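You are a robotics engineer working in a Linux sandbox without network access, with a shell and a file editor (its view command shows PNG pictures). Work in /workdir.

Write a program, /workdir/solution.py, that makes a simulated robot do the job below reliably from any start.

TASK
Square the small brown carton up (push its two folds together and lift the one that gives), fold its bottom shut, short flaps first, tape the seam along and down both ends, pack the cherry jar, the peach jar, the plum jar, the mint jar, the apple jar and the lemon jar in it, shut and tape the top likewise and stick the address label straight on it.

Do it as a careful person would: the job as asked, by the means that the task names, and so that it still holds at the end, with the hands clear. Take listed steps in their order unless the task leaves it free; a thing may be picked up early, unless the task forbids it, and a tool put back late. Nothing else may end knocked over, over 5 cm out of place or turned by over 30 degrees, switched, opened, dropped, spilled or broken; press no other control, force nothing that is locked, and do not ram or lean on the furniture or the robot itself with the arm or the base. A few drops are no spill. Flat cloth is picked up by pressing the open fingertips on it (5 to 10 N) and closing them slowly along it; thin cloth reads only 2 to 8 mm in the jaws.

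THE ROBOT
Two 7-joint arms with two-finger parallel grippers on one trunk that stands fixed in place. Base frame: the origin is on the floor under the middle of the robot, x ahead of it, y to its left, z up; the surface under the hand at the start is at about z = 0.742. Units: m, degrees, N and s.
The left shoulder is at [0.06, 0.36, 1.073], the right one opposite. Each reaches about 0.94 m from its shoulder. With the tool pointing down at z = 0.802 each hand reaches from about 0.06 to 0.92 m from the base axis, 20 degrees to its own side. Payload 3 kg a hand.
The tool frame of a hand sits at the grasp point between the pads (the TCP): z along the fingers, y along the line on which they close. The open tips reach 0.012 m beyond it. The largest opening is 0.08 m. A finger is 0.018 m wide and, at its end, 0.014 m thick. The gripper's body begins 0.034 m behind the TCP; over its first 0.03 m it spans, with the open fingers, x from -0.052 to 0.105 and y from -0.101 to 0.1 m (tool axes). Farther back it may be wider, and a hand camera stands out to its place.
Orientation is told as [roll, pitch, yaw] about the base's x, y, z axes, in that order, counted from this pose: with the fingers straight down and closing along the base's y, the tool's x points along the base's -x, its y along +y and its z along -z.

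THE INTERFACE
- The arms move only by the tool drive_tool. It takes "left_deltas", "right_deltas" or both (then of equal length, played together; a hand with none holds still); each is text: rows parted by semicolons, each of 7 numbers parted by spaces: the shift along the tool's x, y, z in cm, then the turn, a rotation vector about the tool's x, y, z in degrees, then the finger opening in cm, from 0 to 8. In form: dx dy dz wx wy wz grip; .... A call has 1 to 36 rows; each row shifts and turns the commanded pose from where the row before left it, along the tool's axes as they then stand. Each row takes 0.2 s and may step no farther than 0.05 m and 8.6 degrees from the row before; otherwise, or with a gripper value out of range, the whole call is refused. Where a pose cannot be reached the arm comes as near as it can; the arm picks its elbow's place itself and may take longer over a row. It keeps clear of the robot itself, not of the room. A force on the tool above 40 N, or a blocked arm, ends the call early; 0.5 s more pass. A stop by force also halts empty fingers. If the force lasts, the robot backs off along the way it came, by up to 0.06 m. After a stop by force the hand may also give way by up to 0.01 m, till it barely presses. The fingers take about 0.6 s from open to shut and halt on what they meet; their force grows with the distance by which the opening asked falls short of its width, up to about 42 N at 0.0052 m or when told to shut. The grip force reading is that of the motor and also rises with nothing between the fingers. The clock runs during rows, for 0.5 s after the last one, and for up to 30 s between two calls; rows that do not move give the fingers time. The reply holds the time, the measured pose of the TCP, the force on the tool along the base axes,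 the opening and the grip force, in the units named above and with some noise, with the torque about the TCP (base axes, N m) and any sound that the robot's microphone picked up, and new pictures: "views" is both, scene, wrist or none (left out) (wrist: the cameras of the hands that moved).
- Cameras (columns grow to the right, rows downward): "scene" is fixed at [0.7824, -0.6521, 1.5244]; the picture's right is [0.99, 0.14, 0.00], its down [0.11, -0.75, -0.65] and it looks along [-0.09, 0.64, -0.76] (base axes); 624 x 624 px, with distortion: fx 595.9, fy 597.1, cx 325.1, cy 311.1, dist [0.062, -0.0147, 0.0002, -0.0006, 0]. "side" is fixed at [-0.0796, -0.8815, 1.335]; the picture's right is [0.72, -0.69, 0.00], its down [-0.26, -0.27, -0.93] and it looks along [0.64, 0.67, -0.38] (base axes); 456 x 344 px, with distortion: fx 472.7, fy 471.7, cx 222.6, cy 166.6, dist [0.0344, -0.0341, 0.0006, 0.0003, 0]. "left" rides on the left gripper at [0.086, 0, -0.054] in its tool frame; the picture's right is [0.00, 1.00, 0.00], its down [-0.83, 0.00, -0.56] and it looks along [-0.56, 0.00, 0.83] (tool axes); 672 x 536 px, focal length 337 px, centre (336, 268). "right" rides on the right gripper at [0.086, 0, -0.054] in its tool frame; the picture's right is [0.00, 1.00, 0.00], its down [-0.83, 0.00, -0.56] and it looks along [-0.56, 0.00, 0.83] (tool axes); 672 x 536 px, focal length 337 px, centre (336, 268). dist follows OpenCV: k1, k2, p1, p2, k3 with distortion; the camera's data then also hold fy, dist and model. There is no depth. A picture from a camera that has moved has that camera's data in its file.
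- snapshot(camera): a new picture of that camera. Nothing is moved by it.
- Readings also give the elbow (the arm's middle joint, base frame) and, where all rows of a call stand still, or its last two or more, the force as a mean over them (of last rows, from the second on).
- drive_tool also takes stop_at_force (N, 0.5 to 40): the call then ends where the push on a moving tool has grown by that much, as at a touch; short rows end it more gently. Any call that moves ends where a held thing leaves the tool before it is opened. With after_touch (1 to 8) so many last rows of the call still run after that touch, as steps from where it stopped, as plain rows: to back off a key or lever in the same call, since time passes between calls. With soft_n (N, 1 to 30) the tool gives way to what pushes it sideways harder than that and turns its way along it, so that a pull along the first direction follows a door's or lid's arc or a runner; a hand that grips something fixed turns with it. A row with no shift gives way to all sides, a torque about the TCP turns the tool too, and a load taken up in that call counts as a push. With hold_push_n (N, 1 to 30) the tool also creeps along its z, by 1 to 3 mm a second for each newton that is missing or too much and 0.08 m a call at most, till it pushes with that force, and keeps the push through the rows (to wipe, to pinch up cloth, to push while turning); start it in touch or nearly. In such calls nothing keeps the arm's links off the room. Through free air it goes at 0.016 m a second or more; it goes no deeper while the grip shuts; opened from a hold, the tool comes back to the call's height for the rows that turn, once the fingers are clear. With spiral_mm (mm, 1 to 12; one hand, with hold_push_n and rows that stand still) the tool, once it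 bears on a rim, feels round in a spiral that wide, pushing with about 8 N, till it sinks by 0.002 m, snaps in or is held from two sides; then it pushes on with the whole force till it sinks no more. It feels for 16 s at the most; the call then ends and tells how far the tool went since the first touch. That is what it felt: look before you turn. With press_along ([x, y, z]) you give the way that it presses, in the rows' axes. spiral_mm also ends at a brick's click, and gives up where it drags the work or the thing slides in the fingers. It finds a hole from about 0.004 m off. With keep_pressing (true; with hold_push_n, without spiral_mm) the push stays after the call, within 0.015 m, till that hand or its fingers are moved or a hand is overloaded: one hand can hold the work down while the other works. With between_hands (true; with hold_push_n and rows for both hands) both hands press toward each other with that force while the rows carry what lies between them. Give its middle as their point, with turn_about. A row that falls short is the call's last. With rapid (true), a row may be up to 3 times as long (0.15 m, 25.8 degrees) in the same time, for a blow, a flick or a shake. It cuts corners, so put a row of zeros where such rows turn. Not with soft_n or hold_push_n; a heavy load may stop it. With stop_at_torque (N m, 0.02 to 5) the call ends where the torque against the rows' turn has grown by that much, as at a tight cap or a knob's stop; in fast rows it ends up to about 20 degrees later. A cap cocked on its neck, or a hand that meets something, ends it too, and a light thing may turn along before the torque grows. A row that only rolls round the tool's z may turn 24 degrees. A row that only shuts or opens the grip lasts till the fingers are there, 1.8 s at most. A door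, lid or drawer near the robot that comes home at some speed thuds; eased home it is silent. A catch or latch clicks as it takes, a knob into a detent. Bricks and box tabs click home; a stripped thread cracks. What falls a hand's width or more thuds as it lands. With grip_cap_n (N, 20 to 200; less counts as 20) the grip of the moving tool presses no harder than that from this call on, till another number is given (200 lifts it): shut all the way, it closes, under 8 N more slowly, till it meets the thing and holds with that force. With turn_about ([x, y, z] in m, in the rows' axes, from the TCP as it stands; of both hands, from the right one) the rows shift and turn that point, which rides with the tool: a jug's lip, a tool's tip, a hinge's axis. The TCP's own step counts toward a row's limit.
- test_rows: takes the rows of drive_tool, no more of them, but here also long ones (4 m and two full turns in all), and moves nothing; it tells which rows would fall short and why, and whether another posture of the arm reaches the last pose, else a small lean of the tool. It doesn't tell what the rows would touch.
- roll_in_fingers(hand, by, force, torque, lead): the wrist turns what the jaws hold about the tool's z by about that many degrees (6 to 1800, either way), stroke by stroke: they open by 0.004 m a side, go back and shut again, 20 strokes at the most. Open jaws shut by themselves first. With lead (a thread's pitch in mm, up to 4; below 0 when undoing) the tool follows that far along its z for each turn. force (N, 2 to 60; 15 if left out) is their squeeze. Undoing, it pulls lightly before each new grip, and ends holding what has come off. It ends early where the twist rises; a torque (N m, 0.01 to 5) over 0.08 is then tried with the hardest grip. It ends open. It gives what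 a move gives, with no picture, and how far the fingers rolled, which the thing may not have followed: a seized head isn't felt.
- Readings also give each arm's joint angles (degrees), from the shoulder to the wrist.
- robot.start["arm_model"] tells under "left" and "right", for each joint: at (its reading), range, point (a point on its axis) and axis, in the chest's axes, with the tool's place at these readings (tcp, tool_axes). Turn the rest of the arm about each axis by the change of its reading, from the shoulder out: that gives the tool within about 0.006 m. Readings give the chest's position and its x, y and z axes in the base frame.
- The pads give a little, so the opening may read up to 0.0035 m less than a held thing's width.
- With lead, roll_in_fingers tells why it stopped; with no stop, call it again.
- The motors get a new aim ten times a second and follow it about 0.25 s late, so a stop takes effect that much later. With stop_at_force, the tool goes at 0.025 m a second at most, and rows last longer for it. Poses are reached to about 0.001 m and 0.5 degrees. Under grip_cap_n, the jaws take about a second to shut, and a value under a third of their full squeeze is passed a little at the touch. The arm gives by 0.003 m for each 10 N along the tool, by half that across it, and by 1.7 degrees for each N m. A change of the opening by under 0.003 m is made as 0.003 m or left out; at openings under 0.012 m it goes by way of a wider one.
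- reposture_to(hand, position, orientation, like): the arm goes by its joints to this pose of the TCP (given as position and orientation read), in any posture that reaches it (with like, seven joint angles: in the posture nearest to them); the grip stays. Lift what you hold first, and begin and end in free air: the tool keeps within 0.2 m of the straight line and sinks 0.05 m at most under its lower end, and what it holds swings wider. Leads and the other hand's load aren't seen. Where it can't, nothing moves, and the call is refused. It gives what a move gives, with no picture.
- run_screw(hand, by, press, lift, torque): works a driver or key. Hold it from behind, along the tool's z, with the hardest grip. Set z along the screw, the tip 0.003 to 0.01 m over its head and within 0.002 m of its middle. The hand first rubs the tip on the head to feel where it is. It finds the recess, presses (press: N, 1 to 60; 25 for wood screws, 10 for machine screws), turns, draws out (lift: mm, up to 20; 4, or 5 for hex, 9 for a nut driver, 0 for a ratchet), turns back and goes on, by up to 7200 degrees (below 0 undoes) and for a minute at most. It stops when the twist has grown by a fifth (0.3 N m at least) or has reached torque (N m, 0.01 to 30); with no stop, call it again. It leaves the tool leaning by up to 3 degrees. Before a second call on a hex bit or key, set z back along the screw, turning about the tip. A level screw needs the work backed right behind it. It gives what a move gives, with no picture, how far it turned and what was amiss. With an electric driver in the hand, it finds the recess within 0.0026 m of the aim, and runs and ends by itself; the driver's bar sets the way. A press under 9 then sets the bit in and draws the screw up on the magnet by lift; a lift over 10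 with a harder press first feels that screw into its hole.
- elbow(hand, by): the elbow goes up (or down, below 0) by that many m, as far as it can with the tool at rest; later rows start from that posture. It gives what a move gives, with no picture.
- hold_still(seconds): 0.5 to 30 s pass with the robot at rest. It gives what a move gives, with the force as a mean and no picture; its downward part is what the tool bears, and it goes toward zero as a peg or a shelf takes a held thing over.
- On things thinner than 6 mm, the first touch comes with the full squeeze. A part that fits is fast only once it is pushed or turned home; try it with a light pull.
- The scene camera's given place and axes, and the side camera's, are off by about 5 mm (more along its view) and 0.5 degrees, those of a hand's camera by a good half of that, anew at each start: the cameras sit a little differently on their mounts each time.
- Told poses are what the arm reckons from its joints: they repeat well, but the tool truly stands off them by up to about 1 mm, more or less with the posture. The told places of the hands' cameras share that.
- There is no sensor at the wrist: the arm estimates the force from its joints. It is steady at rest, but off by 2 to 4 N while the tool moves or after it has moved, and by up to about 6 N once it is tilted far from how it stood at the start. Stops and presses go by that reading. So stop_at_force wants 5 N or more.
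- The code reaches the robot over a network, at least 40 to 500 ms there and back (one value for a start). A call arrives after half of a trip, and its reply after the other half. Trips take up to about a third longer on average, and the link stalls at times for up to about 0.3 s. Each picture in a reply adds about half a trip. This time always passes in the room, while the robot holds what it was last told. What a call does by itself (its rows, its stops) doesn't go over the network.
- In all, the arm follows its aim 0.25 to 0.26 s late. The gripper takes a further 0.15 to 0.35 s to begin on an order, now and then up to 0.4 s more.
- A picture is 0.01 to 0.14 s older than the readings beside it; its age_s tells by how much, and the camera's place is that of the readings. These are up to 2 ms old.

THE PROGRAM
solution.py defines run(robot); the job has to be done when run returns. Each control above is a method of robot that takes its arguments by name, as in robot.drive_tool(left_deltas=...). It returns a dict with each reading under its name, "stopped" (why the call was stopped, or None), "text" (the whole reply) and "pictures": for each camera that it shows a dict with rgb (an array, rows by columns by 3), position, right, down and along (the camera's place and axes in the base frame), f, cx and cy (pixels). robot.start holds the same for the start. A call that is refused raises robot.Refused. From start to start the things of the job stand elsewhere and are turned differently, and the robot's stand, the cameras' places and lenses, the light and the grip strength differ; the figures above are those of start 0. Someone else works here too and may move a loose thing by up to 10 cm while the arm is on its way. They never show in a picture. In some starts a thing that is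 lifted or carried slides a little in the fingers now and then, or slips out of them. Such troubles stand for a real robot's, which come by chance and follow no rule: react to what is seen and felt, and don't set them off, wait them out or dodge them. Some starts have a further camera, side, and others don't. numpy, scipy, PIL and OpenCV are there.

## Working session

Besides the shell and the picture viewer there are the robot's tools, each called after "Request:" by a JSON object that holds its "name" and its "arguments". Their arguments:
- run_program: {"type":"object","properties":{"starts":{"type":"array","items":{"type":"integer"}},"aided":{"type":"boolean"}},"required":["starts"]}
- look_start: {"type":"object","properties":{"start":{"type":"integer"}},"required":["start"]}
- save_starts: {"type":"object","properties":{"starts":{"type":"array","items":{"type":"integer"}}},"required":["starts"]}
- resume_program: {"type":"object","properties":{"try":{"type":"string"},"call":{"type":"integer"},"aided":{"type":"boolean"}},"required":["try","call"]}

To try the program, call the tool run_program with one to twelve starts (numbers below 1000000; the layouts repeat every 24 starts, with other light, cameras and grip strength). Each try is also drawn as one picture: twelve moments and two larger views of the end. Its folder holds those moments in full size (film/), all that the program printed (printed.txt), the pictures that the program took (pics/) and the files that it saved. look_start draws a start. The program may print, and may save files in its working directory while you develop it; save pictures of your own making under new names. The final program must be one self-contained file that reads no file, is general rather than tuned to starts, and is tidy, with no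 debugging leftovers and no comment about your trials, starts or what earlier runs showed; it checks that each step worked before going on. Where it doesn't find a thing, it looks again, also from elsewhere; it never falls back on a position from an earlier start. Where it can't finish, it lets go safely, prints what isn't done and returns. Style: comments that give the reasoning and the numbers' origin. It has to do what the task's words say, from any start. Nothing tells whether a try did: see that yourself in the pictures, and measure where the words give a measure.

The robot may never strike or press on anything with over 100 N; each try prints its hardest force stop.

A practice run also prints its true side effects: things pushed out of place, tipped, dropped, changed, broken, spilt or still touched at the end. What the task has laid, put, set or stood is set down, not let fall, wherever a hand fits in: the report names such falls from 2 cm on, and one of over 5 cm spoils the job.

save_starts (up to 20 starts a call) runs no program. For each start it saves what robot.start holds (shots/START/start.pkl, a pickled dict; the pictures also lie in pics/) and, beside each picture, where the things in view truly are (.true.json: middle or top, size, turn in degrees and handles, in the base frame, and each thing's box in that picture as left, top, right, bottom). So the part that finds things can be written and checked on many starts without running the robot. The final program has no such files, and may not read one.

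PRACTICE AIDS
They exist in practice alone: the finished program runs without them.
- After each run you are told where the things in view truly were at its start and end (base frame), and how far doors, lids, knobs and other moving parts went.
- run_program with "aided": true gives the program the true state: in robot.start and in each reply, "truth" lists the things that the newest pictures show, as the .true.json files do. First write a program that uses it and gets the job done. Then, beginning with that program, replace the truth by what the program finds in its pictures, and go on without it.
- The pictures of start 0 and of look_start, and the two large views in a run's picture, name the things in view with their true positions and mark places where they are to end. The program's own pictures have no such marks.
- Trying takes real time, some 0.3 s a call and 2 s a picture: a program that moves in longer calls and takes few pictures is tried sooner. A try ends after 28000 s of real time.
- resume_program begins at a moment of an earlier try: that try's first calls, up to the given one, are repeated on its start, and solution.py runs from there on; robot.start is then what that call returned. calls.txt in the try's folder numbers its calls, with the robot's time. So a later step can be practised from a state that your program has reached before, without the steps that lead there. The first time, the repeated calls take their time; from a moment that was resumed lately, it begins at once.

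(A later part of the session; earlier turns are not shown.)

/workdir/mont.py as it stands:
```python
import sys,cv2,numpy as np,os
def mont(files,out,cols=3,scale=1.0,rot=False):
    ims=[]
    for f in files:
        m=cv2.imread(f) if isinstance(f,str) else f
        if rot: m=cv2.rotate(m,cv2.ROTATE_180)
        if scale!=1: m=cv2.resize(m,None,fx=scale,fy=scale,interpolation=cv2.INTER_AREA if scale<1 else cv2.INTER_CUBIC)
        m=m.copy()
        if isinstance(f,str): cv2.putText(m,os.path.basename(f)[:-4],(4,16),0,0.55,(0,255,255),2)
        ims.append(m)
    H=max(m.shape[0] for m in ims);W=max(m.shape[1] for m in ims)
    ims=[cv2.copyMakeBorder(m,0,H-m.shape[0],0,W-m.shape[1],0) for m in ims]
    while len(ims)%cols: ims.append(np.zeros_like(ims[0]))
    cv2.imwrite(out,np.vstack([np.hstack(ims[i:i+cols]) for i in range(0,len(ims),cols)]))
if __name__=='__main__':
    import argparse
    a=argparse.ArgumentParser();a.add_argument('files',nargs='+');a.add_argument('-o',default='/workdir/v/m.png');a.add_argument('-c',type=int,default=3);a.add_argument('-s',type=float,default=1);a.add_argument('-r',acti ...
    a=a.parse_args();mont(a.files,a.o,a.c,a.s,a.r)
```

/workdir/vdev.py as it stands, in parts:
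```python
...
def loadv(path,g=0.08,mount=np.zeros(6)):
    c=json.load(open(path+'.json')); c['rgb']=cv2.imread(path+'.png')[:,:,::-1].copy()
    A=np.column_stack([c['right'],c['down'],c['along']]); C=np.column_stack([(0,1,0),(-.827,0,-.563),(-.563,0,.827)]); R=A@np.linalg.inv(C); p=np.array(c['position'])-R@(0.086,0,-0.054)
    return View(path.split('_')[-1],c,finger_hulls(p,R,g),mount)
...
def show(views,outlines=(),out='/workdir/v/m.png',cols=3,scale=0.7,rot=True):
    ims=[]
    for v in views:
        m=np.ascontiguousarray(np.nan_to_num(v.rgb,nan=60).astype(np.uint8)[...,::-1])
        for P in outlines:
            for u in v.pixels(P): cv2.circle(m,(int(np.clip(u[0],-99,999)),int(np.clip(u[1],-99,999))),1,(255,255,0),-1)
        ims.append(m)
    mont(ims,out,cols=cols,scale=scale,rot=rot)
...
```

```bash
cd /workdir && sed -n 545,800p src/f_job.py
```

```text
        # The right hand turns about its near finger till the far one lies on the left flap, and frees the left hand.
        pressing, pivot = arms.aim["right"], box.at(-0.012, 0.05 - HALF_W, CARD / 2)
        twisted = pressing.turned(turn(Z, 33), pivot)
        arms.go("right", *[pressing.turned(turn(Z, angle) @ turn(box.left, -3), pivot) for angle in (0, 8, 16, 24, 33)])
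        arms.creep("right", twisted, twisted - 0.0065 * Z, swing=1)
        shut = fold_pose(box, "left", 90)
        arms.go("left", shut + 0.01 * box.left + 0.015 * Z, shut + 0.12 * box.left + 0.08 * Z)
        if min(self.look_at_box((90, 90), ["left"])) < 72:
            raise Trouble("the long flaps are not shut")

    def fold_long_flap(self, hand, rest, press):
        box = self.box
        beside = fold_pose(box, hand, rest) + 0.025 * SIDE[hand] * box.left
        way = [fold_pose(box, hand, angle) for angle in np.linspace(rest, 76, 17)]
        self.arms.go(hand, beside + 0.06 * Z, beside)
        self.arms.creep(hand, *way[:3])  # at first it is pushed nearly edge on
        self.arms.go(hand, *way[3:])
        # At 90 degrees the flap lands hard on the short ones.
        self.arms.creep(hand, fold_pose(box, hand, 83), fold_pose(box, hand, 90), fold_pose(box, hand, 90) - press * Z)

    # ------------------------------------------------------------ taping

    def find_gun(self, views, share):
        """Tells whether it is seen to lie hub up. One that has fallen may point any way."""
        gun, _, found = locate(views, gun_outline, redness, GUN_Z, self.room.gun.pose, 0.2, 180, *HANDLE_FIT)
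        if found < share or not hub_is_up(views, gun):
            return False
        self.room.gun = gun
        return True

    def right_gun(self, views):
        """A gun that has fallen may lie upside down, or stand on its handle and roller with its plate to the left."""
        arms, near = self.arms, self.room.gun.pose
        gun, _, share = locate(views, plate_outline, greyness, GUN_Z, near, 0.2, 180)
        if share > 0.6:
            return self.turn_gun_over(gun)
        gun, _, share = locate(views, handle_outline, redness, GUN_Z - 0.01, near, 0.2, 90, [0.016], [0.003])
        if share > 0.6:  # a fist against the top of its roll tips it onto the plate, and passes over a lying gun
            start, end = (Pose(gun.at(0.115, n, 0.075), gun.down(-180, 0, -15), 0) for n in (-0.06, 0.025))
            arms.repose("left", start + 0.1 * Z)
            arms.go("left", start + 0.09 * Z, start + 0.06 * Z, start, end, end + 0.1 * Z, step=0.008)
            arms.set_grip("left", 8)
            self.room.gun = Frame(*gun.at(0, 0.03)[:2], gun.heading, GUN_Z)

    def turn_gun_over(self, gun):
        """Lifts it by the end of its handle till it hangs in the fingers, and lays it down by its other face."""
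        arms, home, length = self.arms, self.gun_home, 0.285  # from the fingers to its nose
        yaw = 180 * (cos(gun.heading - 135) > cos(45))  # the last joint does not get round to 135 degrees

        def laying(pitch):
            """The hand goes round the nose till that can slide. Its lean brings the hanging gun past the vertical."""
            place = home.at(max(length * (cos(35) - cos(pitch)), 0) - 0.04, 0, length * sin(pitch))
            return Pose(place, home.down(yaw - 180, 0, -min(pitch, 50)), 0)

        pose = Pose(gun.at(-0.04, 0, -0.006), gun.down(yaw), 6)
        arms.repose("left", pose + 0.12 * Z)
        arms.go("left", pose + 0.06 * Z, pose + 0.02 * Z, step=0.015)
        arms.creep("left", pose)
        arms.set_grip("left", 0, grip_cap_n=200)
        arms.shift("left", (length + 0.04) * Z + 0.08 * gun.along, step=0.012)
        self.swing_to("left", home.at(0.05, 0, length + 0.04), home.heading + yaw - 180, 0, step=0.02)
        arms.go("left", laying(85) + 0.04 * Z, step=0.02, swing=4)
        arms.go("left", *map(laying, range(85, 0, -5)), step=0.01)
        arms.creep("left", laying(0))
        arms.set_grip("left", 6)
        arms.go("left", laying(0).opened(6) + 0.05 * Z, laying(0).opened(8) + 0.2 * Z)
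        self.room.gun = home

    def grip_gun(self):
        """Finds the gun, makes sure from close above that it still lies there, and grips its handle."""
        arms, room = self.arms, self.room
        for shift in (0, -0.04, 0.02, -0.02, 0.04, 0):
            views, last = [], room.gun
            for a, n, yaw in ((0.04, -0.05, -90), (0.05, 0, -180)):
                arms.repose("left", Pose(last.at(a + shift, n, 0.21), last.down(yaw), 8))
                views += arms.look("left")
            if not self.find_gun(views, 0.5) and self.gun_home:
                self.right_gun(views)
                continue
            if room.gun is last or norm(room.gun.origin - last.origin) > 0.015:
                continue
            last = room.gun
            arms.go("left", gun_pose(last).opened(8) + 0.08 * Z, step=0.03, wait=1)
            if self.find_gun(arms.look("left"), 0.7) and norm(room.gun.origin - last.origin) < 0.015:
                pose = gun_pose(room.gun).opened(5)
                with suppress(Trouble):  # a finger that meets the handle stops the hand
                    arms.go("left", pose + 0.05 * Z, pose + 0.02 * Z, step=0.015)
                    arms.go("left", pose + 0.006 * Z, step=0.005)
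                    arms.creep("left", pose)
                    arms.set_grip("left", 0, grip_cap_n=200)
                    if abs(arms.opening("left") - GUN_HANDLE) < 0.004:
                        return
            arms.go("left", arms.aim["left"].opened(5), gun_pose(room.gun).opened(5) + 0.2 * Z, step=0.025)
        raise Cramped("the tape gun cannot be picked up")

    def over_gun(self):
        """Between the gun's place and the carton, where the wrist has room to turn it."""
        return Pose((0.62, self.box.origin[1] + 0.25, 1.1), turn(Y, 35) @ gun_pose(self.gun_home).axes, 0)

    def carry_gun(self, errand):
        """Tries an errand till it succeeds. For that the gun is picked up as need be, also where it has fallen."""
        arms, holding = self.arms, self.arms.aim["right"]
        for _ in range(5):
            try:
                if not self.hold:
                    self.grip_gun()
                    self.gun_home, self.hold = self.gun_home or self.room.gun, GunHold(hub_rim(arms.picture("left")))
                    arms.shift("left", 0.02 * Z, step=0.01)
                    arms.shift("left", 0.18 * Z, step=0.03)
                    arms.repose("left", self.over_gun(), GUN_ALOFT)
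                if errand():
                    return
            except Slipped:
                self.hold, self.room.gun = None, Frame(*arms.aim["left"].place[:2], self.gun_home.heading, GUN_Z)
                arms.go("right", holding, step=CREEP)
                arms.go("left", arms.aim["left"].opened(8).raised_to(1.0))
        raise Trouble("the tape gun does not stay in the fingers")

    def bring_gun(self):
        """Nose down to the near end. If it has turned in the fingers, it is laid back to be taken anew."""
        self.arms.go("left", self.hold.pose(self.box, -0.128, 0.06, 90, 0.08))
        seated = np.median(abs(hub_rim(self.arms.picture("left")) - self.hold.rim)) < 15  # pixels: 4 degrees or 3 mm
        if not seated:
            self.put_gun_back()
        return seated

    def put_gun_back(self):
        """It comes down from high up, because its nose may hang low, and by feel, because it may have slid down."""
        arms, home = self.arms, gun_pose(self.gun_home) - self.hold.slid * self.gun_home.along
        arms.go("left", arms.aim["left"].raised_to(1.08), self.over_gun())
        arms.repose("left", home + 0.2 * Z)
        arms.go("left", home + 0.042 * Z, step=0.015, wait=2)  # the fingers reach that far down the handle's sides
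        for h in np.linspace(0.036, 0, 7):
            if arms.lag("left")[2] < 0.003:
                arms.creep("left", home + h * Z)
        arms.set_grip("left", 5)
        self.room.gun, self.gun_home, self.hold = self.gun_home, None, None
        arms.shift("left", 0.2 * Z)
        return True

    def roll(self, *path, **options):
        """Leads the gun's roller through points (a, h, pitch)."""
        self.arms.go("left", *[self.hold.pose(self.box, *point) for point in path], **options)

    def pin_carton(self):
        """The right hand holds it by the top of its wall, beside the seam, with about 20 N."""
        arms, hold = self.arms, rim_pose(self.box, 0, -0.068, 38)
        arms.go("right", arms.aim["right"] + 0.02 * Z, hold + 0.025 * Z, hold + 0.006 * Z, step=0.02, wait=1)
        arms.creep("right", hold - 0.0075 * Z)

    def roll_on_wall(self, a, heights, pitch, force):
        """From a, the roller goes in to the end wall and along it. Returns where it touched and whether tape stuck.

        Tape that sticks is heard to rip off the roll. That takes some 4 N at the roller, which is all that
        a grip of 25 N can give through so long a lever. So a weak hand is turned askew on the handle:
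        its fingers then wedge it, with a leverage that grows by 3 % for each degree.
        """
        arms, hold, inward = self.arms, self.hold, -np.sign(a)

        def lag():
            return -inward * arms.lag("left", hold.roller) @ self.box.along

        def wanted():
            """The arm gives by about 0.27 mm for each newton, and by 1.7 degrees for each newton metre."""
            return force * (0.00027 + np.radians(1.7) * (arms.aim["left"].axes @ hold.roller)[2] ** 2)

        self.roll((a, heights[0], pitch), step=0.004, wait=2)
        free = lag()
        touch, aim = a + inward * np.array(arms.press("left", inward * self.box.along, wanted(), hold.roller))
        # Each newton at the roller takes 6 N of grip, or 10 degrees.
        hold.askew = -inward * np.clip(10 * (force - arms.reply["left_grip_force"] / 6.2), 0, 18)
        self.roll((aim, heights[0], pitch), swing=1.5, wait=1)
        arms.sounds = ""
        for h in heights[1:]:
            aim += inward * np.clip(wanted() + free - lag(), -0.001, 0.0015)
            self.roll((aim, h, pitch), step=0.005, wait=1)
        return touch, "rip" in arms.sounds

    def lay_strip(self, force):
        """Up the near wall, along the seam and down the far wall, where the blade cuts the tape."""
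        arms, hold, roll = self.arms, self.hold, self.roll
        end, heights = HALF_L + CARD / 2 + ROLLER_R, np.linspace(-0.011, -TAIL, 5)
        for more in (0, 0.5, 1):
            roll((-end - 0.02, 0.03, 90), (-end - 0.02, -TAIL, 74))
            near, stuck = self.roll_on_wall(-end - 0.012, heights[::-1], 74, force + more)
            # Eased off, the fingers pull the handle straight; it has then rocked out by its width times the angle.
            hold.slid, hold.askew = hold.slid + GUN_HANDLE * sin(abs(hold.askew)), 0
            roll((near, heights[0], 74), step=0.005, wait=3)
            # Under load the roller locks on the edge, so it is eased round it.
            roll((near + 0.003, 0.001, 78), (near + 0.005, 0.009, 85), (near + 0.011, 0.015, 92),
                 (near + 0.021, 0.018, 100), step=0.008, swing=4, wait=2)
            if stuck:
                break
        else:
            raise Trouble("the tape does not take")
        top = 0.018 - arms.press("left", -Z, 0.003, hold.roller)[1]
        roll((near + 0.044, top, 100), step=0.008, wait=1)
        self.pin_carton()  # the tape now holds the flaps
        # The gun tips back on the way: below 135 degrees its blade would cut the tape at the far wall.
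        # The leaflet allows no more than 143, and each degree takes 3 mm of the arm's reach.
        far = near + 2 * end
        back = np.clip(141 + spare_reach("left", hold.pose(self.box, far + 0.012, -TAIL, 143)) / 0.003, 137, 143)
        roll((0, top, 104), (0.046, top, 118), (far - 0.029, top, back), step=0.012, swing=5)
        roll((far - 0.016, top - 0.001, back), (far - 0.004, top, back), (far + 0.006, 0.004, back), step=0.005)
        wall, _ = self.roll_on_wall(far + 0.009, heights, back, force)
        # Tipped forward, the blade meets the tape. The roller eases off and goes on a little, which keeps that taut.
        arms.sounds = ""
        for k, pitch in enumerate(range(137, 116, -4)):
            roll((wall - 0.002 + 0.001 * k, -TAIL - 0.002 * (k + 1), pitch), swing=2, wait=2)
            if "snap" in arms.sounds or norm(arms.lag("left")) > 0.006:  # or the gun's frame bears on the carton
                break
        roll((wall + 0.012, -TAIL, pitch), (wall + 0.014, 0.04, 115), step=0.02)
        roll((0.05, 0.08, 90, 0.1))

    def taped(self):
        """Looks at both ends, and tells whether tape covers the seam and runs down each of them."""
        arms, box = self.arms, self.box
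        arms.shift("right", 0.1 * Z)
        self.flank()
        if min(self.look_at_box((90, 90))) < 72:
            raise Trouble("the tape does not hold the flaps")
        box = self.box
        arms.repose("right", Pose(box.at(-0.14, -0.01, 0.11), box.down(0, 10), 8), NEAR_END)
        arms.repose("left", Pose(box.at(0.14, 0.01, 0.11), box.down(-180, -10), 8), FAR_END)
        far, near = arms.look(*HANDS)
        self.flank()
        seam, end = [(a, CARD / 2) for a in np.linspace(-0.1, 0.1, 11)], HALF_L + CARD / 2
        depths = (-0.01, -0.018, -0.026, -0.034)  # the other strip's tails may reach up to here
        found = [tape_contrast([far, near], box, seam), tape_contrast([near], box, [(-end, h) for h in depths]),
                 tape_contrast([far], box, [(end, h) for h in depths])]
        return all((contrasts > 0.1).mean() > 0.7 for contrasts in found)  # tape gives 0.3, bare card 0

    def tape(self):
        for again in (0, 1):
            if again:
                self.arms.go("right", rim_pose(self.box, 0, -0.068, 38) + 0.08 * Z)
                self.pin_carton()
            self.carry_gun(self.bring_gun)
            self.lay_strip(5.2 + again)
            with suppress(Cramped):  # if it has fallen badly, the job goes on as far as it can without it
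                self.carry_gun(self.put_gun_back)
            if self.taped():
                return
        raise Trouble("the tape does not cover the seam and both ends")

    # ------------------------------------------------------------ turning over

    def turn_over(self):
        """Both hands lay the carton on its far end; then the left one lifts it upright by a flap."""
        arms, box, work = self.arms, self.box, self.work
        # The hands clamp it near the end that comes up, so that they stay high over the table.
        start, heading = box.at(-0.068, 0, -0.024), 10
        lying = vec(work.origin[0] + 0.07, work.origin[1], TABLE + HALF_L + CARD / 2 + 0.068)
        rim = FLAP + WALL_H - 0.023  # from the clamp to the open flaps' edges

        def clamp(*stages, **options):
```

```bash
cd /workdir && cat devtail.py && ls runs | tail -5 && cat runs/098_start146/calls.txt | sed -n 455,490p | cut -c1-200
```

```text
# ================================================================ DEV
import sys, pickle, os, traceback, glob
np.set_printoptions(precision=4, suppress=True, linewidth=250)
_log = open("log.txt", "w")
def log(*a): print(*a, file=_log, flush=True)
def _pack(o):
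    if isinstance(o, Frame): return ("F", *o.pose, o.origin[2])
    if isinstance(o, Pose): return ("P", o.place, o.axes, o.grip)
    if isinstance(o, dict): return {k: _pack(v) for k, v in o.items() if k not in ("robot", "pictures", "truth", "arms", "room", "hold")}
    return o
def _unpack(o):
    if isinstance(o, tuple) and o and isinstance(o[0], str): return {"F": Frame, "P": Pose}[o[0]](*o[1:])
    if isinstance(o, dict): return {k: _unpack(v) for k, v in o.items()}
    return o
def _where():
    f = sys._getframe(2); out = []
    while f and len(out) < 2:
        if isinstance(f.f_locals.get("self"), Job) and f.f_code.co_name[0] != "<": out.append("%s:%d" % (f.f_code.co_name, f.f_lineno))
        f = f.f_back
    return " ".join(out[:1])
class Proxy:
    def __init__(s, r): s.r, s.start, s.Refused, s.n, s.T, s.job, s.hist = r, r.start, r.Refused, 0, {}, None, []; s.truth(r.start)
    def truth(s, rep):
        for t in rep.get("truth", []): s.T[t["name"].replace("small brown ", "")] = dict(t, n=s.n)
    def __getattr__(s, name):
        def call(**k):
            s.n += 1; w = _where(); rep = getattr(s.r, name)(**k); s.truth(rep)
            if name == "snapshot":
                if k["camera"] in HANDS: s.hist.append((s.n, k["camera"], {a: b for a, b in s.job.arms.reply.items() if a not in ("pictures", "truth")}, dict(s.T)))
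                return rep
            hands = [k["hand"]] if "hand" in k else [h for h in HANDS if h + "_deltas" in k]
            line = "%d %s %s" % (s.n, w, "RP" if name == "reposture_to" else "")
            for h in hands:
                p = np.array(rep[h + "_position"]); lag = (p - (np.array(k["position"]) if "position" in k else s.job.arms.aim[h].place)) * 1000
                line += " |%s %.3f,%.3f,%.3f lag %.1f,%.1f,%.1f F %.0f,%.0f,%.0f g%.1f/%.0f q%s" % (h[0], *p, *lag, *rep[h + "_wrist_force"], rep[h + "_opening"] * 1000, rep[h + "_grip_force"], ",".join("%.0f" % q for q in rep[h + "_joint angles"]))
            if "left" in hands and s.job.hold is not None and "position" not in k:
                from_ = s.job.arms.reply; s.job.arms.reply = rep; A = s.job.arms; line += " K%.0f ROL %.1f,%.1f,%.1f T%.2f" % (s.job.hold.askew, *(A.lag("left", s.job.hold.roller) @ s.job.box.axes * 1000), np.dot(rep["left_torque"], s.job.box.left)); A.reply = from_
            log(line, *[l for l in rep["text"].split("\n") if "heard" in l or "short by" in l], "STOP " + rep["stopped"] if rep["stopped"] else "")
            if TRACE and TRACE in w: log("       ", s.state())
            return rep
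        return call
    def state(s, snap=True):
        if not s.T: return ""
        if snap: s.snapshot(camera="scene")
        T = s.T; out = "TRUTH"
        if "carton left wall" in T and "carton right wall" in T:
            l, r = (np.array(T["carton %s wall" % k]["centre"]) for k in ("left", "right")); c = (l + r) / 2
            out += " box %.4f %.4f %.4f psi %.1f age %d" % (*c, (np.degrees(np.arctan2(*(l - r)[1::-1])) + 90) % 180 - 90, s.n - min(T["carton %s wall" % k]["n"] for k in ("left", "right")))
        if "carton" in T: out += " ctn %s y%s t%s" % (T["carton"]["centre"], T["carton"]["yaw"], T["carton"]["tilt"])
        if TRACE and "red tape gun" in T: g = T["red tape gun"]; return out.split("age")[0] + "GUN %s %s y%s t%s age %d" % (g["centre"], g["handles"][0], g["yaw"], g["tilt"], s.n - g["n"])
        out += " " + " ".join("".join(w[:2] for w in k.split()[1:3]) + " %.0f" % t["now"] for k, t in T.items() if "now" in t and t["n"] > s.n - 4)
        return out
    def things(s):
        return " ".join("%s %s%s" % (k[:5], ",".join("%.3f" % v for v in t.get("handles", [t["centre"]])[0]), " y%s t%s" % (t["yaw"], t["tilt"]) if "jar" not in k or t["tilt"] > 2 else "") for k, t in s.T.items() if "carton" not in k and "feeder" not in k and "yaw" in t)
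_locate = locate
def locate(views, shape, *a, **k):
    F, extra, share = _locate(views, shape, *a, **k)
    log("  LOC %s %s %.4f %.4f %.1f" % (_where(), shape.__name__, *F.pose), np.round(extra, 3 if "gun" in shape.__name__ else 1), "share %.2f" % share)
    if "top" in shape.__name__ or "lying" in shape.__name__: log("     ", PROXY.state(PROXY.n > 8))
    return F, extra, share
_hub, _tc = hub_rim, tape_contrast
def hub_rim(v): r = _hub(v); log("  HUB", r); return r
def tape_contrast(*a): r = _tc(*a); log("  TAPE", np.round(r * 100)); return r
_notice = Room.notice_jars
def _notice2(self, *a, **k):
    seen = _notice(self, *a, **k)
    log("  JARS", *["%s %s" % (n[:3], ",".join("%.1f" % v for v in (self.jars[n][:2] - PROXY.T[n + " jar"]["centre"][:2]) * 1000) if n + " jar" in PROXY.T else self.jars[n][:2]) for n in seen])
    return seen
Room.notice_jars = _notice2
def run(robot):
    global PROXY
    P = PROXY = Proxy(robot); first = 0
    if RESUME:
        cks = [(pickle.load(open("/workdir/runs/%s/ck%d.pkl" % r, "rb")), r) for r in RESUME]
        ck, (src, first) = min(cks, key=lambda c: sum(norm(np.subtract(c[0]["arms"]["reply"][h + "_position"], robot.start[h + "_position"])) for h in HANDS) + 1e-4 * abs(c[0]["arms"]["reply"]["clock"] - robot.start.get("clock", 0)))
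        log("resumed from", src, first); P.n = ck["n"]; P.T = ck["T"]; P.start = ck["arms"]["reply"]
    job = P.job = Job(P)
    if RESUME:
        for o, k in ((job, "job"), (job.arms, "arms"), (job.room, "room")): o.__dict__.update(_unpack(ck[k]))
    try:
        if EXP: exec(EXP, dict(globals(), job=job, arms=job.arms, P=P, src=src if RESUME else None))
        for i, (name, step) in enumerate(job.steps()):
            if i < first: continue
            pickle.dump(dict(job=_pack(job.__dict__), arms=_pack(job.arms.__dict__), room=_pack(job.room.__dict__), n=P.n, T=P.T), open("ck%d.pkl" % i, "wb"))
            if i > max(LAST, first): break
            log("== STEP %d %s (call %d, t %.0f)" % (i, name, P.n, job.arms.reply["clock"]))
            step()
            log("   ", P.state()); log("   ", P.things())
            if i == 0: log("    room", job.room.front, job.room.right, job.room.wall, "work", job.work.pose, "mounts", *job.arms.mounts.values(), "jars", *["%s %s" % (n[:3], p[:2]) for n, p in job.room.jars.items()])
        log("== END OK t %.0f" % job.arms.reply["clock"])
    except (Trouble, robot.Refused) as e:
        log("== TROUBLE", str(e)[:110], [f.name + ":%d" % f.lineno for f in traceback.extract_tb(e.__traceback__)][1:]); log("   ", P.state()); log("   ", P.things())
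        if LET_GO: job.let_go()
    except Exception:
        log("== CRASH", traceback.format_exc())
    pickle.dump(P.hist, open("hist.pkl", "wb"))
116_start219
116_start220
116_start221
116_start222
117_start183
```

```bash
cd /workdir && ls runs/098_start146 | head -30; ls runs/098_start146/pics | tail -30; tail -30 runs/098_start146/log.txt | cut -c1-260; wc -l runs/098_start146/calls.txt; tail -12 runs/098_start146/calls.txt | cut -c1-200
```

```text
calls.txt
film
film.png
pics
printed.txt
solution.py
380_right.json
380_right.png
388_left.json
388_left.png
389_right.json
389_right.png
402_right.json
402_right.png
412_left.json
412_left.png
414_left.json
414_left.png
416_left.json
416_left.png
418_left.json
418_left.png
424_left.json
424_left.png
429_left.json
429_left.png
474_left.json
474_left.png
476_left.json
476_left.png
478_left.json
478_left.png
480_left.json
480_left.png
482_left.json
482_left.png
434 runs/098_start146/calls.txt
423 875.1 s snapshot
424 879.9 s reposture_to
425 880.2 s snapshot
426 883.5 s reposture_to
427 883.9 s snapshot
428 887.6 s drive_tool
429 888.0 s snapshot
430 892.0 s drive_tool
431 893.9 s drive_tool
432 895.8 s drive_tool
433 897.3 s drive_tool
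434 900.9 s drive_tooltail: cannot open 'runs/098_start146/log.txt' for reading: No such file or directory
```

```bash
cd /workdir && cat src/a_base.py src/c_arms.py
```

```text
"""Squares up a flat carton, tapes it, packs six jars in it, shuts it and labels it.

Units are metres and degrees, finger openings in moves are in cm. All is found with the two hand
cameras; contact is felt as lag, the distance by which a compliant arm stays behind its aim.
"""
import warnings
from contextlib import suppress
from functools import partial
from itertools import product

import cv2
import numpy as np
from scipy.optimize import least_squares, linear_sum_assignment
from scipy.spatial.transform import Rotation

warnings.filterwarnings("ignore")  # gimbal lock of level hands, means over hidden pixels

X, Y, Z = np.eye(3)
HANDS = ("left", "right")
SIDE = {"left": 1, "right": -1}
TABLE = 0.742  # height of the work surface, from the robot's description
TIP = 0.012    # the fingertips reach this far beyond the TCP

# Sizes of the things, as they measure in the pictures.
HALF_L, HALF_W = 0.107, 0.0765  # from the carton's middle to the middle of its walls
WALL_H, FLAP, CARD = 0.09, 0.076, 0.003
JAR_R, JAR_H = 0.023, 0.056
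LID_RADII = 0.0112, 0.0146, 0.0172, 0.0203, 0.025  # in the white, on the ring, in the white, on the rim, beyond
LABEL_L, LABEL_W = 0.114, 0.076
LABEL_Z = TABLE + 0.075         # the label lies on top of its feeder


class Trouble(Exception):
    """A step did not work."""


class Slipped(Trouble):
    """A held thing left the fingers."""


class Jolted(Trouble):
    """The force on a hand stopped the arms."""


class Cramped(Trouble):
    """The hand does not get at a thing."""


def other(hand):
    return HANDS[hand == "left"]


def vec(*values):
    return np.array(values, float)


def sin(angle):
    return np.sin(np.radians(angle))


def cos(angle):
    return np.cos(np.radians(angle))


def norm(v):
    return np.linalg.norm(v, axis=-1)


def turn(axis, angle):
    return Rotation.from_rotvec(np.asarray(axis, float) / norm(axis) * np.radians(angle)).as_matrix()


DOWN = np.diag([-1.0, 1.0, -1.0])  # the tool's axes at orientation [0, 0, 0]


def down(yaw=0.0, roll=0.0, pitch=0.0):
    """Fingers down and turned by yaw, then leant about the base's x (roll) and y (pitch)."""
    return turn(Y, pitch) @ turn(X, roll) @ turn(Z, yaw) @ DOWN


def box_corners(xs, ys, zs):
    return np.array([(x, y, z) for x in xs for y in ys for z in zs], float)


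class Frame:
    """A level frame: a runs along the heading, n to its left, h up."""

    def __init__(self, x, y, heading, z):
        self.origin, self.heading = vec(x, y, z), heading
        self.axes = turn(Z, heading)
        self.along, self.left = self.axes[:, 0], self.axes[:, 1]

    def at(self, a, n, h=0.0):
        return self.origin + self.axes @ vec(a, n, h)

    def world(self, points):
        return self.origin + points @ self.axes.T

    def local(self, points):
        return (points - self.origin) @ self.axes

    def down(self, yaw=0.0, roll=0.0, pitch=0.0):
        return self.axes @ down(yaw, roll, pitch)

    @property
    def pose(self):
        return vec(*self.origin[:2], self.heading)


# ---------------------------------------------------------------- moving

SHOULDER = {"left": vec(0.06, 0.36, 1.073), "right": vec(0.06, -0.36, 1.073)}
CREEP = 0.002  # a row's step onto something stiff: a touch at 3 cm/s already jolts the arm with 40 N


class Pose:
    """Where a hand is to be: the TCP's place, the tool's axes and the finger opening."""

    def __init__(self, place, axes, grip):
        self.place, self.axes, self.grip = np.array(place, float), axes, grip

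    def __add__(self, shift):
        return Pose(self.place + shift, self.axes, self.grip)

    def __sub__(self, shift):
        return self + -shift

    def opened(self, grip):
        return Pose(self.place, self.axes, grip)

    def raised_to(self, z):
        return self + Z * max(z - self.place[2], 0)

    def turned(self, rotation, pivot):
        return Pose(pivot + rotation @ (self.place - pivot), rotation @ self.axes, self.grip)

    def world(self, points):
        return self.place + points @ self.axes.T


def point_at(place, point, axes, grip):
    """The pose that brings a point which rides with the tool to a place."""
    return Pose(place - axes @ point, axes, grip)


def touching(place, normal, axes, grip):
    """The pose in which the fingertips' nearest corners just touch a plane at a place."""
    half = grip / 200
    corners = box_corners((-0.009, 0.009), (-half - 0.014, -half, half, half + 0.014), (TIP,)) @ axes.T
    heights = corners @ normal
    nearest = np.average(corners, 0, np.exp((heights.min() - heights) / 0.002))
    return Pose(place - nearest - normal * (heights.min() - nearest @ normal), axes, grip)


def hand_parts(grip):
    """The hand as convex parts in tool axes, from the robot's description and its pictures."""
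    xs, half = (-0.009, 0.009), grip / 200
    finger = np.vstack([box_corners(xs, (half, half + 0.014), (TIP, 0)),
                        box_corners(xs, (half, half + 0.013, half + 0.026), (-0.02, -0.034))])
    boxes = [((-0.031, 0.031), (-0.05, 0.05), (-0.1, -0.034)), ((-0.022, 0.022), (-0.101, 0.101), (-0.1, -0.034)),
             ((-0.052, -0.028), (-0.016, 0.016), (-0.077, -0.04)),   # a lump opposite the camera
             ((0.079, 0.105), (-0.013, 0.013), (-0.075, -0.049)),    # the camera
             ((0.03, 0.08), (-0.01, 0.01), (-0.085, -0.07)),         # its bracket
             ((-0.045, 0.045), (-0.045, 0.045), (-0.25, -0.1))]      # the wrist
    return [finger, finger * (1, -1, 1)] + [
        box_corners(*(np.linspace(low, high, int((high - low) / 0.02) + 2) for low, high in box)) for box in boxes]


def wrist_of(hand, pose):
    """By the arm's model the wrist lies 0.21 m behind the TCP and 0.088 m aside, toward the shoulder."""
    aside = ((SHOULDER[hand] - pose.place) @ pose.axes)[:2]
    return pose.world(np.append(0.088 * aside / norm(aside), -0.21))


def spare_reach(hand, pose):
    return 0.719 - norm(wrist_of(hand, pose) - SHOULDER[hand])  # the model's arm is that long when stretched


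def bearing(hand, place):
    away = place - SHOULDER[hand]
    return np.degrees(np.arctan2(away[1], away[0]))


def yaw_of(hand, pose):
    """The yaw of a hand that points about down, within the turn that its last joint allows (-209 to 119)."""
    yaw, middle = np.degrees(np.arctan2(-pose.axes[0, 1], pose.axes[1, 1])), bearing(hand, pose.place) - 45 * SIDE[hand]
    return middle + (yaw - middle + 180) % 360 - 180


class Arms:
    """Drives the hands through poses. Rows chain from the aim, not from the reading, so a push is kept up."""

    def __init__(self, robot):
        self.robot, self.reply = robot, robot.start
        self.aim = {hand: self.reading(hand) for hand in HANDS}
        self.mounts = {hand: np.zeros(6) for hand in HANDS}
        self.sounds = ""

    def reading(self, hand):
        axes = Rotation.from_euler("xyz", self.reply[hand + "_orientation"], degrees=True).as_matrix() @ DOWN
        return Pose(self.reply[hand + "_position"], axes, min(100 * self.opening(hand), 8))

    def opening(self, hand):
        return max(self.reply[hand + "_opening"], 0)

    def lag(self, hand, point=np.zeros(3)):
        """How far a point of the tool stays from its aim: about 0.5 mm for each newton."""
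        return self.reading(hand).world(point) - self.aim[hand].world(point)

    def note(self, reply, hands, expected_stop=False):
        self.reply = reply
        self.sounds += " ".join(line for line in reply["text"].split("\n") if "heard" in line)
        failed = reply["stopped"] or next((line for line in reply["text"].split("\n") if "short by" in line), None)
        for hand in HANDS if reply["stopped"] else hands if failed else ():  # a stop also drops the other hand's aim
            self.aim[hand] = self.reading(hand).opened(self.aim[hand].grip)
        if failed and not (expected_stop and reply["stopped"]):
            raise (Slipped if "left the tool" in failed else Jolted if "force" in failed else Trouble)(failed)

    def go(self, hand, *poses, **options):
        self.together({hand: poses}, **options)

    def both(self, poses_of, **options):
        self.together({hand: poses_of(hand) for hand in HANDS}, **options)

    def together(self, ways, step=0.04, swing=8.0, wait=0, **options):
        """Straight from pose to pose, at most step and swing a row, then wait rows at rest."""
        stops = {hand: [self.aim[hand]] for hand in ways}
        for goals in zip(*ways.values()):
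            legs = [(hand, stops[hand][-1], goal) for hand, goal in zip(ways, goals)]
            turns = [Rotation.from_matrix(start.axes.T @ goal.axes) for _, start, goal in legs]
            count = max(1, *(norm(goal.place - start.place) / step for _, start, goal in legs),
                        *(np.degrees(rotation.magnitude()) / swing for rotation in turns))
            for share in np.linspace(0, 1, int(np.ceil(count - 1e-6)) + 1)[1:]:
                for (hand, start, goal), rotation in zip(legs, turns):
                    axes = start.axes @ Rotation.from_rotvec(rotation.as_rotvec() * share).as_matrix()
                    stops[hand].append(Pose(start.place + (goal.place - start.place) * share, axes, goal.grip))
        stops = {hand: poses + poses[-1:] * wait for hand, poses in stops.items()}
        for first in range(0, len(next(iter(stops.values()))) - 1, 36):
            rows = {}
            for hand, poses in stops.items():
                part = poses[first:first + 37]
                rows[hand + "_deltas"] = "; ".join(map(self.row, part, part[1:]))
                self.aim[hand] = part[-1]
            self.note(self.robot.drive_tool(**rows, **options), ways, "stop_at_force" in options)
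            if self.reply["stopped"]:
                break

    @staticmethod
    def row(start, goal):
        rotation = Rotation.from_matrix(start.axes.T @ goal.axes).as_rotvec(degrees=True)
        shift = 100 * (goal.place - start.place) @ start.axes
        return " ".join(f"{value:.4f}" for value in (*shift, *rotation, goal.grip))

    def shift(self, hand, by, **options):
        self.go(hand, self.aim[hand] + by, **options)

    def creep(self, hand, *poses, **options):
        """Slowly onto something stiff. If the touch stops the arms even so, both take up their aims once more."""
        holding = self.aim[other(hand)]
        try:
            self.go(hand, *poses, step=CREEP, wait=2, **options)
        except Jolted:
            self.go(other(hand), holding, step=CREEP)
            self.go(hand, *poses, step=CREEP / 2, wait=2, **options)

    def press(self, hand, direction, lag, point=np.zeros(3)):
        """Moves on till a point of the tool lags by that much. Returns the way to the touch and the aim's whole way."""
        free, width, gone, behind, touches = self.lag(hand, point), self.opening(hand), 0, 0, []
        while behind < lag - 0.0004 and len(touches) < 4:  # what gives way to four pushes would only slide off
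            if gone > 0.03:
                raise Trouble("nothing is felt where the carton should be")
            gone += lag - behind
            self.creep(hand, self.aim[hand] + direction * (lag - behind))
            behind = (free - self.lag(hand, point)) @ direction
            if self.aim[hand].grip == 0 and self.opening(hand) > width + 0.0002:
                behind = lag  # what the fingers hold begins to turn in them and so takes no more
            touches += [gone - behind] * int(behind > 0.0018)  # less may be the joints' friction
        return touches[0], gone

    def set_grip(self, hand, grip, **options):
        self.creep(hand, self.aim[hand].opened(grip), **options)

    def make_fists(self):
        """A row that only shuts the fingers lasts till they are there. Under a cap they would be slow."""
        self.both(lambda hand: [self.aim[hand].opened(0)], wait=1, grip_cap_n=200)

    def repose(self, hand, pose, like=None):
        """Through free air by the joints, into the posture nearest to like; else elbow up."""
        if like is None:
            heading = -SIDE[hand] * bearing(hand, pose.place)
            like = (heading, 15, 0, 115, 0, 52, heading + SIDE[hand] * yaw_of(hand, pose))
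        orientation = Rotation.from_matrix(pose.axes @ DOWN).as_euler("xyz", degrees=True).tolist()
        for rise in (0, 0.01, 0.03, 0.06):  # if it finds no way, there may be one that ends a little higher
            goal = pose.opened(self.aim[hand].grip) + rise * Z
            with suppress(self.robot.Refused):
                self.note(self.robot.reposture_to(hand=hand, position=goal.place.tolist(), orientation=orientation,
                                                  like=[float(angle) for angle in like]), [hand])
                self.aim[hand] = goal
                return
        raise Trouble(f"the {hand} arm finds no way")

    def view(self, hand, picture):
        """A picture with both hands and the other forearm blanked out."""
        margin, hiding = box_corners(*[(-0.004, 0.004)] * 3), []
        for each in HANDS:
            pose = self.reading(each)
            parts = hand_parts(pose.grip)[:5 if each == hand else None]  # the rest lies behind its own camera
            hiding += [pose.world((part[:, None] + margin).reshape(-1, 3)) for part in parts]
            if each != hand:
                joints = (pose.world(-0.21 * Z), self.reply[each + "_elbow"])
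                hiding.append(np.vstack([joint + box_corners(*[(-0.07, 0.07)] * 3) for joint in joints]))
        return View(hand, picture, hiding, self.mounts[hand])

    def picture(self, hand):
        return self.robot.snapshot(camera=hand)["pictures"][hand]

    def look(self, *hands):
        return [self.view(hand, self.picture(hand)) for hand in hands]
```

```bash
cd /workdir && cat runs/098_start146/printed.txt | head; grep -c snapshot runs/098_start146/calls.txt; ls runs/098_start146/pics | grep -c png; sed -n 380,434p runs/098_start146/calls.txt | awk '{printf "%s %s %s | ", $1,$2,$4}'; echo; cat runs/098_start146/pics/474_left.json | head -c 700; ls runs | grep 146
```

```text
Stopped: stopped in row 8 (left hand): the arm was blocked (forearm on something outside); the commanded pose is now the measured one. Not done: tape the top; stick the label on.
55
59
380 789.0 drive_tool | 381 790.8 drive_tool | 382 792.7 drive_tool | 383 794.5 drive_tool | 384 795.9 drive_tool | 385 797.3 drive_tool | 386 798.8 drive_tool | 387 800.0 drive_tool | 388 801.7 drive_tool | 389 803.4 drive_tool | 390 805.0 drive_tool | 391 806.6 drive_tool | 392 808.5 drive_tool | 393 813.0 drive_tool | 394 814.6 drive_tool | 395 816.0 drive_tool | 396 817.7 drive_tool | 397 820.3 drive_tool | 398 823.0 drive_tool | 399 829.3 drive_tool | 400 831.9 drive_tool | 401 834.0 drive_tool | 402 835.8 drive_tool | 403 837.6 drive_tool | 404 839.1 drive_tool | 405 840.5 drive_tool | 406 841.8 drive_tool | 407 843.4 drive_tool | 408 845.0 drive_tool | 409 846.6 drive_tool | 410 848.3 drive_tool | 411 850.1 drive_tool | 412 851.8 drive_tool | 413 853.4 drive_tool | 414 855.8 drive_tool | 415 857.9 drive_tool | 416 862.0 drive_tool | 417 864.6 reposture_to | 418 866.4 drive_tool | 419 867.9 drive_tool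 | 420 871.1 reposture_to | 421 871.4 snapshot | 422 874.8 reposture_to | 423 875.1 snapshot | 424 879.9 reposture_to | 425 880.2 snapshot | 426 883.5 reposture_to | 427 883.9 snapshot | 428 887.6 drive_tool | 429 888.0 snapshot | 430 892.0 drive_tool | 431 893.9 drive_tool | 432 895.8 drive_tool | 433 897.3 drive_tool | 434 900.9 drive_tool | 
{"position": [0.8075, 0.4525, 1.0351], "right": [0.9998, 0.0171, 0.0024], "down": [0.0128, -0.8251, 0.5649], "along": [0.0116, -0.5647, -0.8252], "f": 337.2, "cx": 336.0, "cy": 268.0, "age_s": 0.043}098_start146
100_start146
101_start146
```

```bash
cd /workdir && cat vdev.py && sed -n 296,400p src/b_see.py
```

```text
"""offline access to saved pictures as View objects"""
import sys,glob,json,pickle,cv2,numpy as np
def build(parts=None):
    return ''.join(open(f).read() for f in sorted(glob.glob('/workdir/src/*.py')))
exec(build())
np.set_printoptions(precision=4,suppress=True,linewidth=200)
def finger_hulls(p,R,g):
    F=np.array([(x,y,z) for x in(-.013,.013) for y,z in((-.004,.016),(.018,.016),(.03,-.02),(.03,-.05),(-.004,-.05))])
    return [p+((F+[0,g/2,0])*[1,s,1])@R.T for s in(1,-1)]
def loadv(path,g=0.08,mount=np.zeros(6)):
    c=json.load(open(path+'.json')); c['rgb']=cv2.imread(path+'.png')[:,:,::-1].copy()
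    A=np.column_stack([c['right'],c['down'],c['along']]); C=np.column_stack([(0,1,0),(-.827,0,-.563),(-.563,0,.827)]); R=A@np.linalg.inv(C); p=np.array(c['position'])-R@(0.086,0,-0.054)
    return View(path.split('_')[-1],c,finger_hulls(p,R,g),mount)
def survey(s):
    d=glob.glob(f'/workdir/runs/051_start{s}')[0]
    return [loadv(f[:-4]) for f in sorted(glob.glob(d+'/pics/*t.png'))],pickle.load(open(d+'/truth.pkl','rb'))
NAMES='cherry peach plum mint apple lemon'.split()
from mont import mont
def show(views,outlines=(),out='/workdir/v/m.png',cols=3,scale=0.7,rot=True):
    ims=[]
    for v in views:
        m=np.ascontiguousarray(np.nan_to_num(v.rgb,nan=60).astype(np.uint8)[...,::-1])
        for P in outlines:
            for u in v.pixels(P): cv2.circle(m,(int(np.clip(u[0],-99,999)),int(np.clip(u[1],-99,999))),1,(255,255,0),-1)
        ims.append(m)
    mont(ims,out,cols=cols,scale=scale,rot=rot)
def unpack(o):
    if isinstance(o,tuple) and o and isinstance(o[0],str): return {"F":Frame,"P":Pose}[o[0]](*o[1:])
    if isinstance(o,dict): return {k:unpack(v) for k,v in o.items()}
    return o
def ckpt(run,i=None):
    f=sorted(glob.glob(f'/workdir/runs/{run}/ck*.pkl'),key=lambda f:int(f.split('ck')[-1][:-4]))[-1] if i is None else f'/workdir/runs/{run}/ck{i}.pkl'
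    return unpack(pickle.load(open(f,'rb')))
def hist(run,mounts=None):
    """{call: View} with .T truth"""
    H=pickle.load(open(f'/workdir/runs/{run}/hist.pkl','rb')); files=[f for f in sorted(glob.glob(f'/workdir/runs/{run}/pics/*t.png')) if not f.split('/')[-1].startswith('000')][-len(H):]
    mounts=mounts or ckpt(run)['arms']['mounts']; out={}
    for (n,cam,rep,T),f in zip(H,files):
        assert f.endswith(cam+'.png')
        c=json.load(open(f[:-4]+'.json')); c['rgb']=cv2.imread(f)[:,:,::-1].copy()
        class R: start=rep
        A=Arms(R); A.mounts=mounts; v=out[n]=A.view(cam,c); v.T=T; v.file=f; v.arms=A
    return out
    edges = []
    for side, angle in ((1, left), (-1, right)):
        crease = vec(side * HALF_W * sin(skew), side * HALF_W * cos(skew), 0)
        rim = crease + FLAP * vec(0, -side * sin(angle), cos(angle))
        inner, outer = (rim, crease + side * Y * CARD / 2) if angle > 0 else (crease, rim)
        end = side * X * (HALF_L - CARD / 2)
        corners = [inner + end, outer + end, outer - end, inner - end]
        edges += [edge(corners[i], corners[i + 1], count=count) for i, count in enumerate((12, 24, 12))]
    return np.vstack(edges)


def rim_outline(lean=0.0, skew=0.0):
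    """The edges of the four open flaps. The short ones stand upright, the long ones lean outward."""
    corners = [vec(a * HALF_L + n * HALF_W * sin(skew), n * HALF_W * cos(skew), FLAP) for a, n in CORNERS]
    shifts = [FLAP * vec(0, n * sin(lean), cos(lean) - 1) * abs(n) for n in (-1, 0, 1, 0)]
    return np.vstack([edge(corners[i - 1] + shift, corners[i] + shift) for i, shift in enumerate(shifts)])


# The tape gun lies on its side. Its frame has a along the handle and its origin at the handle's mid height.
GUN_Z = TABLE + 0.029
GUN_HUB, GUN_ROLLER, ROLLER_R = vec(0.129, 0.028, 0.026), vec(0.235, -0.032, 0), 0.0115
HANDLE_FIT = [0.012], [0.003]  # the handle is tall and looks wider from the side, so its half width is fitted too


def handle_outline(half_width):
    w = half_width
    return np.vstack([edge((-0.055, -w, 0), (0.045, -w, 0), count=16), edge((0.045, w, 0), (-0.055, w, 0), count=16),
                      edge((-0.058, w, 0.006), (-0.058, -w, 0.006), count=10)])


def gun_outline(half_width):
    """The red parts: the handle and the hub of the roll."""
    ways = circle(1.0, 30)
    return np.vstack([handle_outline(half_width), np.stack([GUN_HUB + 0.036 * ways, ways], 1)])


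def plate_outline():
    """The grey plate of a gun that lies upside down. It then tips back on its hub by 3 degrees."""
    corners = [(a, n, 0.024 + a * sin(3)) for a, n in ((0.055, -0.038), (0.16, -0.038), (0.238, 0.032),
                                                       (0.231, 0.042), (0.189, 0.031), (0.055, 0.017))]
    return np.vstack([edge(corners[i - 1], corners[i], count) for i, count in enumerate((9, 17, 17, 2, 7, 22))])


def hub_is_up(views, gun):
    """On a gun that stands on edge the handle alone fits the outline. The hub's redness is over 1, wood's under 0.5."""
    return np.nanmedian([redness(view.colours(gun.world(GUN_HUB + circle(0.028, 12)[None]))) for view in views]) > 0.75


def hub_rim(picture):
    """How far the held gun's red hub reaches along a fan of rays in the picture. It is 4 cm from the camera."""
    angles, lengths = np.arange(0, 100, 10), np.arange(0, 440, 2)
    rays = (130, 80) + lengths[:, None] * np.column_stack([cos(angles), sin(angles)])[:, None]
    rgb = cv2.blur(cv2.remap(picture["rgb"], rays.astype(np.float32), None, cv2.INTER_LINEAR), (3, 1)) + 1.0
    yellow = (rgb[..., 1] - rgb[..., 2]) / rgb[..., 0]
    return lengths[(yellow[:, 5:] - yellow[:, :-5]).argmax(1)]  # the tape begins there


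def tape_contrast(views, box, places):
    """How much more amber than the card beside it the carton's middle line is at places (a, h)."""
    ns = vec(-0.046, -0.04, 0.04, 0.046, -0.012, -0.004, 0.004, 0.012)
    points = box.world(np.array([[(a, n, h) for n in ns] for a, h in places]))
    rgb = np.array([view.colours(points) for view in views])
    amber = (rgb[..., 0] - rgb[..., 2]) / (rgb[..., 0] + rgb[..., 2] + 20)
    return np.nanmax(np.nanmean(amber[..., 4:], 2) - np.nanmean(amber[..., :4], 2), 0)  # one view is free of glare


def label_outline():
    corners = [(a * LABEL_L / 2, n * LABEL_W / 2, 0) for a, n in CORNERS]
    return np.vstack([edge(corners[i - 1], corners[i], count=15) for i in range(4)])


# The leaflet leans back on a stand. Its frame has its origin at the middle of its foot.
LEAFLET_HALF, LEAFLET_SLOPE = 0.21, 0.63


def leaflet_outline():
    w, top = LEAFLET_HALF, vec(LEAFLET_SLOPE, 0, 1) * 0.025
    return np.vstack([edge(w * Y, -w * Y, 60), edge(-w * Y, top - w * Y, 12), edge(top + w * Y, w * Y, 12)])


def table_edges(views, middle):
    """x of the table's front edge and y of its right and left ends, found outward from the y middle."""
    step = 0.002
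    grid = level_grid((0.65, middle), (0.2, 0.75), TABLE, step)
    rgb = np.array([view.colours(grid) for view in views])
    wood = np.nanmax((rgb[..., 0] - rgb[..., 2]) / (rgb[..., 0] + rgb[..., 2] + 20), 0)  # one view is free of glare
    # The wall and the next table are not brown; things on the table hide only part of a line across it.
    brown = np.nanpercentile(wood[len(wood) // 3:], 60, 0)
    plain = np.flatnonzero(cv2.blur(np.nan_to_num(brown), (1, 9))[:, 0] < 0.6 * np.nanmedian(brown))
    ys = grid[0, :, 1]
    right = max(ys[plain][ys[plain] < middle - 0.3], default=ys[0])
    left = min(ys[plain][ys[plain] > middle + 0.3], default=ys[-1])
    # The floor is wooden too, but darker. The flat carton may overhang the edge, so that is looked for beside it.
    light = np.log(rgb.sum(-1) + 30)[:, :, (ys > right) & (ys < left) & (abs(ys - middle) > FOLD + 0.02)]
    rise = np.nan_to_num(np.nanpercentile(np.nanmedian(light[:, 4:] - light[:, :-4], 0), 70, 1))
    return grid[rise.argmax() + 2, 0, 0], right, left


def locate(views, shape, feature, z, near, reach, swing, extra=(), extra_spread=()):
    """A thing within reach and swing of the pose near: its Frame, its shape's values, the fit's share."""
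    headings = near[2] + np.arange(-swing, swing + 0.1, 3)
    starts = (search_outline(views, shape(*extra), feature, z, near[:2], reach, headings), near)
    values, share = max((fit_outline(views, shape, feature, z, [*start, *extra], [0.01, 0.01, 4, *extra_spread])
                         for start in starts), key=lambda fit: fit[1])
    return Frame(*values[:3], z), values[3:], share
```

```bash
cd /workdir && ls runs/100_start146 runs/101_start146; head -3 runs/100_start146/log.txt | cut -c1-200; head -3 runs/101_start146/log.txt | cut -c1-200; timeout 100 python3 - <<'E'
from vdev import *
vs=[loadv('runs/098_start146/pics/%d_left'%k) for k in (474,476,478,480)]
show(vs,cols=2,scale=0.7,rot=False)
E
```

```text
runs/100_start146:
calls.txt
film
film.png
hist.pkl
log.txt
pics
printed.txt
solution.py

runs/101_start146:
calls.txt
film
film.png
hist.pkl
log.txt
pics
printed.txt
solution.py
[0.7665 0.415  1.0006] cherr 0.600,0.003,0.773 peach 0.581,0.054,0.773 plum  0.621,0.091,0.777 mint  0.643,0.030,0.777 apple 0.562,-0.036,0.777 lemon 0.539,0.024,0.777 addre 0.769,-0.335,0.817 y-98.0 
1 grip_gun:1513 RP |l 0.807,0.365,0.981 lag 0.5,-0.1,-0.5 F -0,1,-0 g79.4/0 q0,42,-1,70,0,68,-91 
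3 grip_gun:1513 RP |l 0.816,0.414,0.981 lag -0.2,-0.6,-0.5 F -1,2,-0 g79.4/0 q-22,48,29,64,-22,72,-175 
[0.7665 0.415  1.0006] addre 0.769,-0.335,0.817 y-98.0 t0 red t 0.734,0.332,0.760 y0.0 t90
1 grip_gun:1514 RP |l 0.807,0.365,0.981 lag 0.5,-0.1,-0.5 F -0,1,-0 g79.4/0 q0,42,-1,70,0,68,-91 
3 grip_gun:1514 RP |l 0.817,0.414,0.981 lag 0.4,-0.9,-0.1 F 0,-0,-0 g79.4/0 q-21,48,28,64,-21,73,-175 
```

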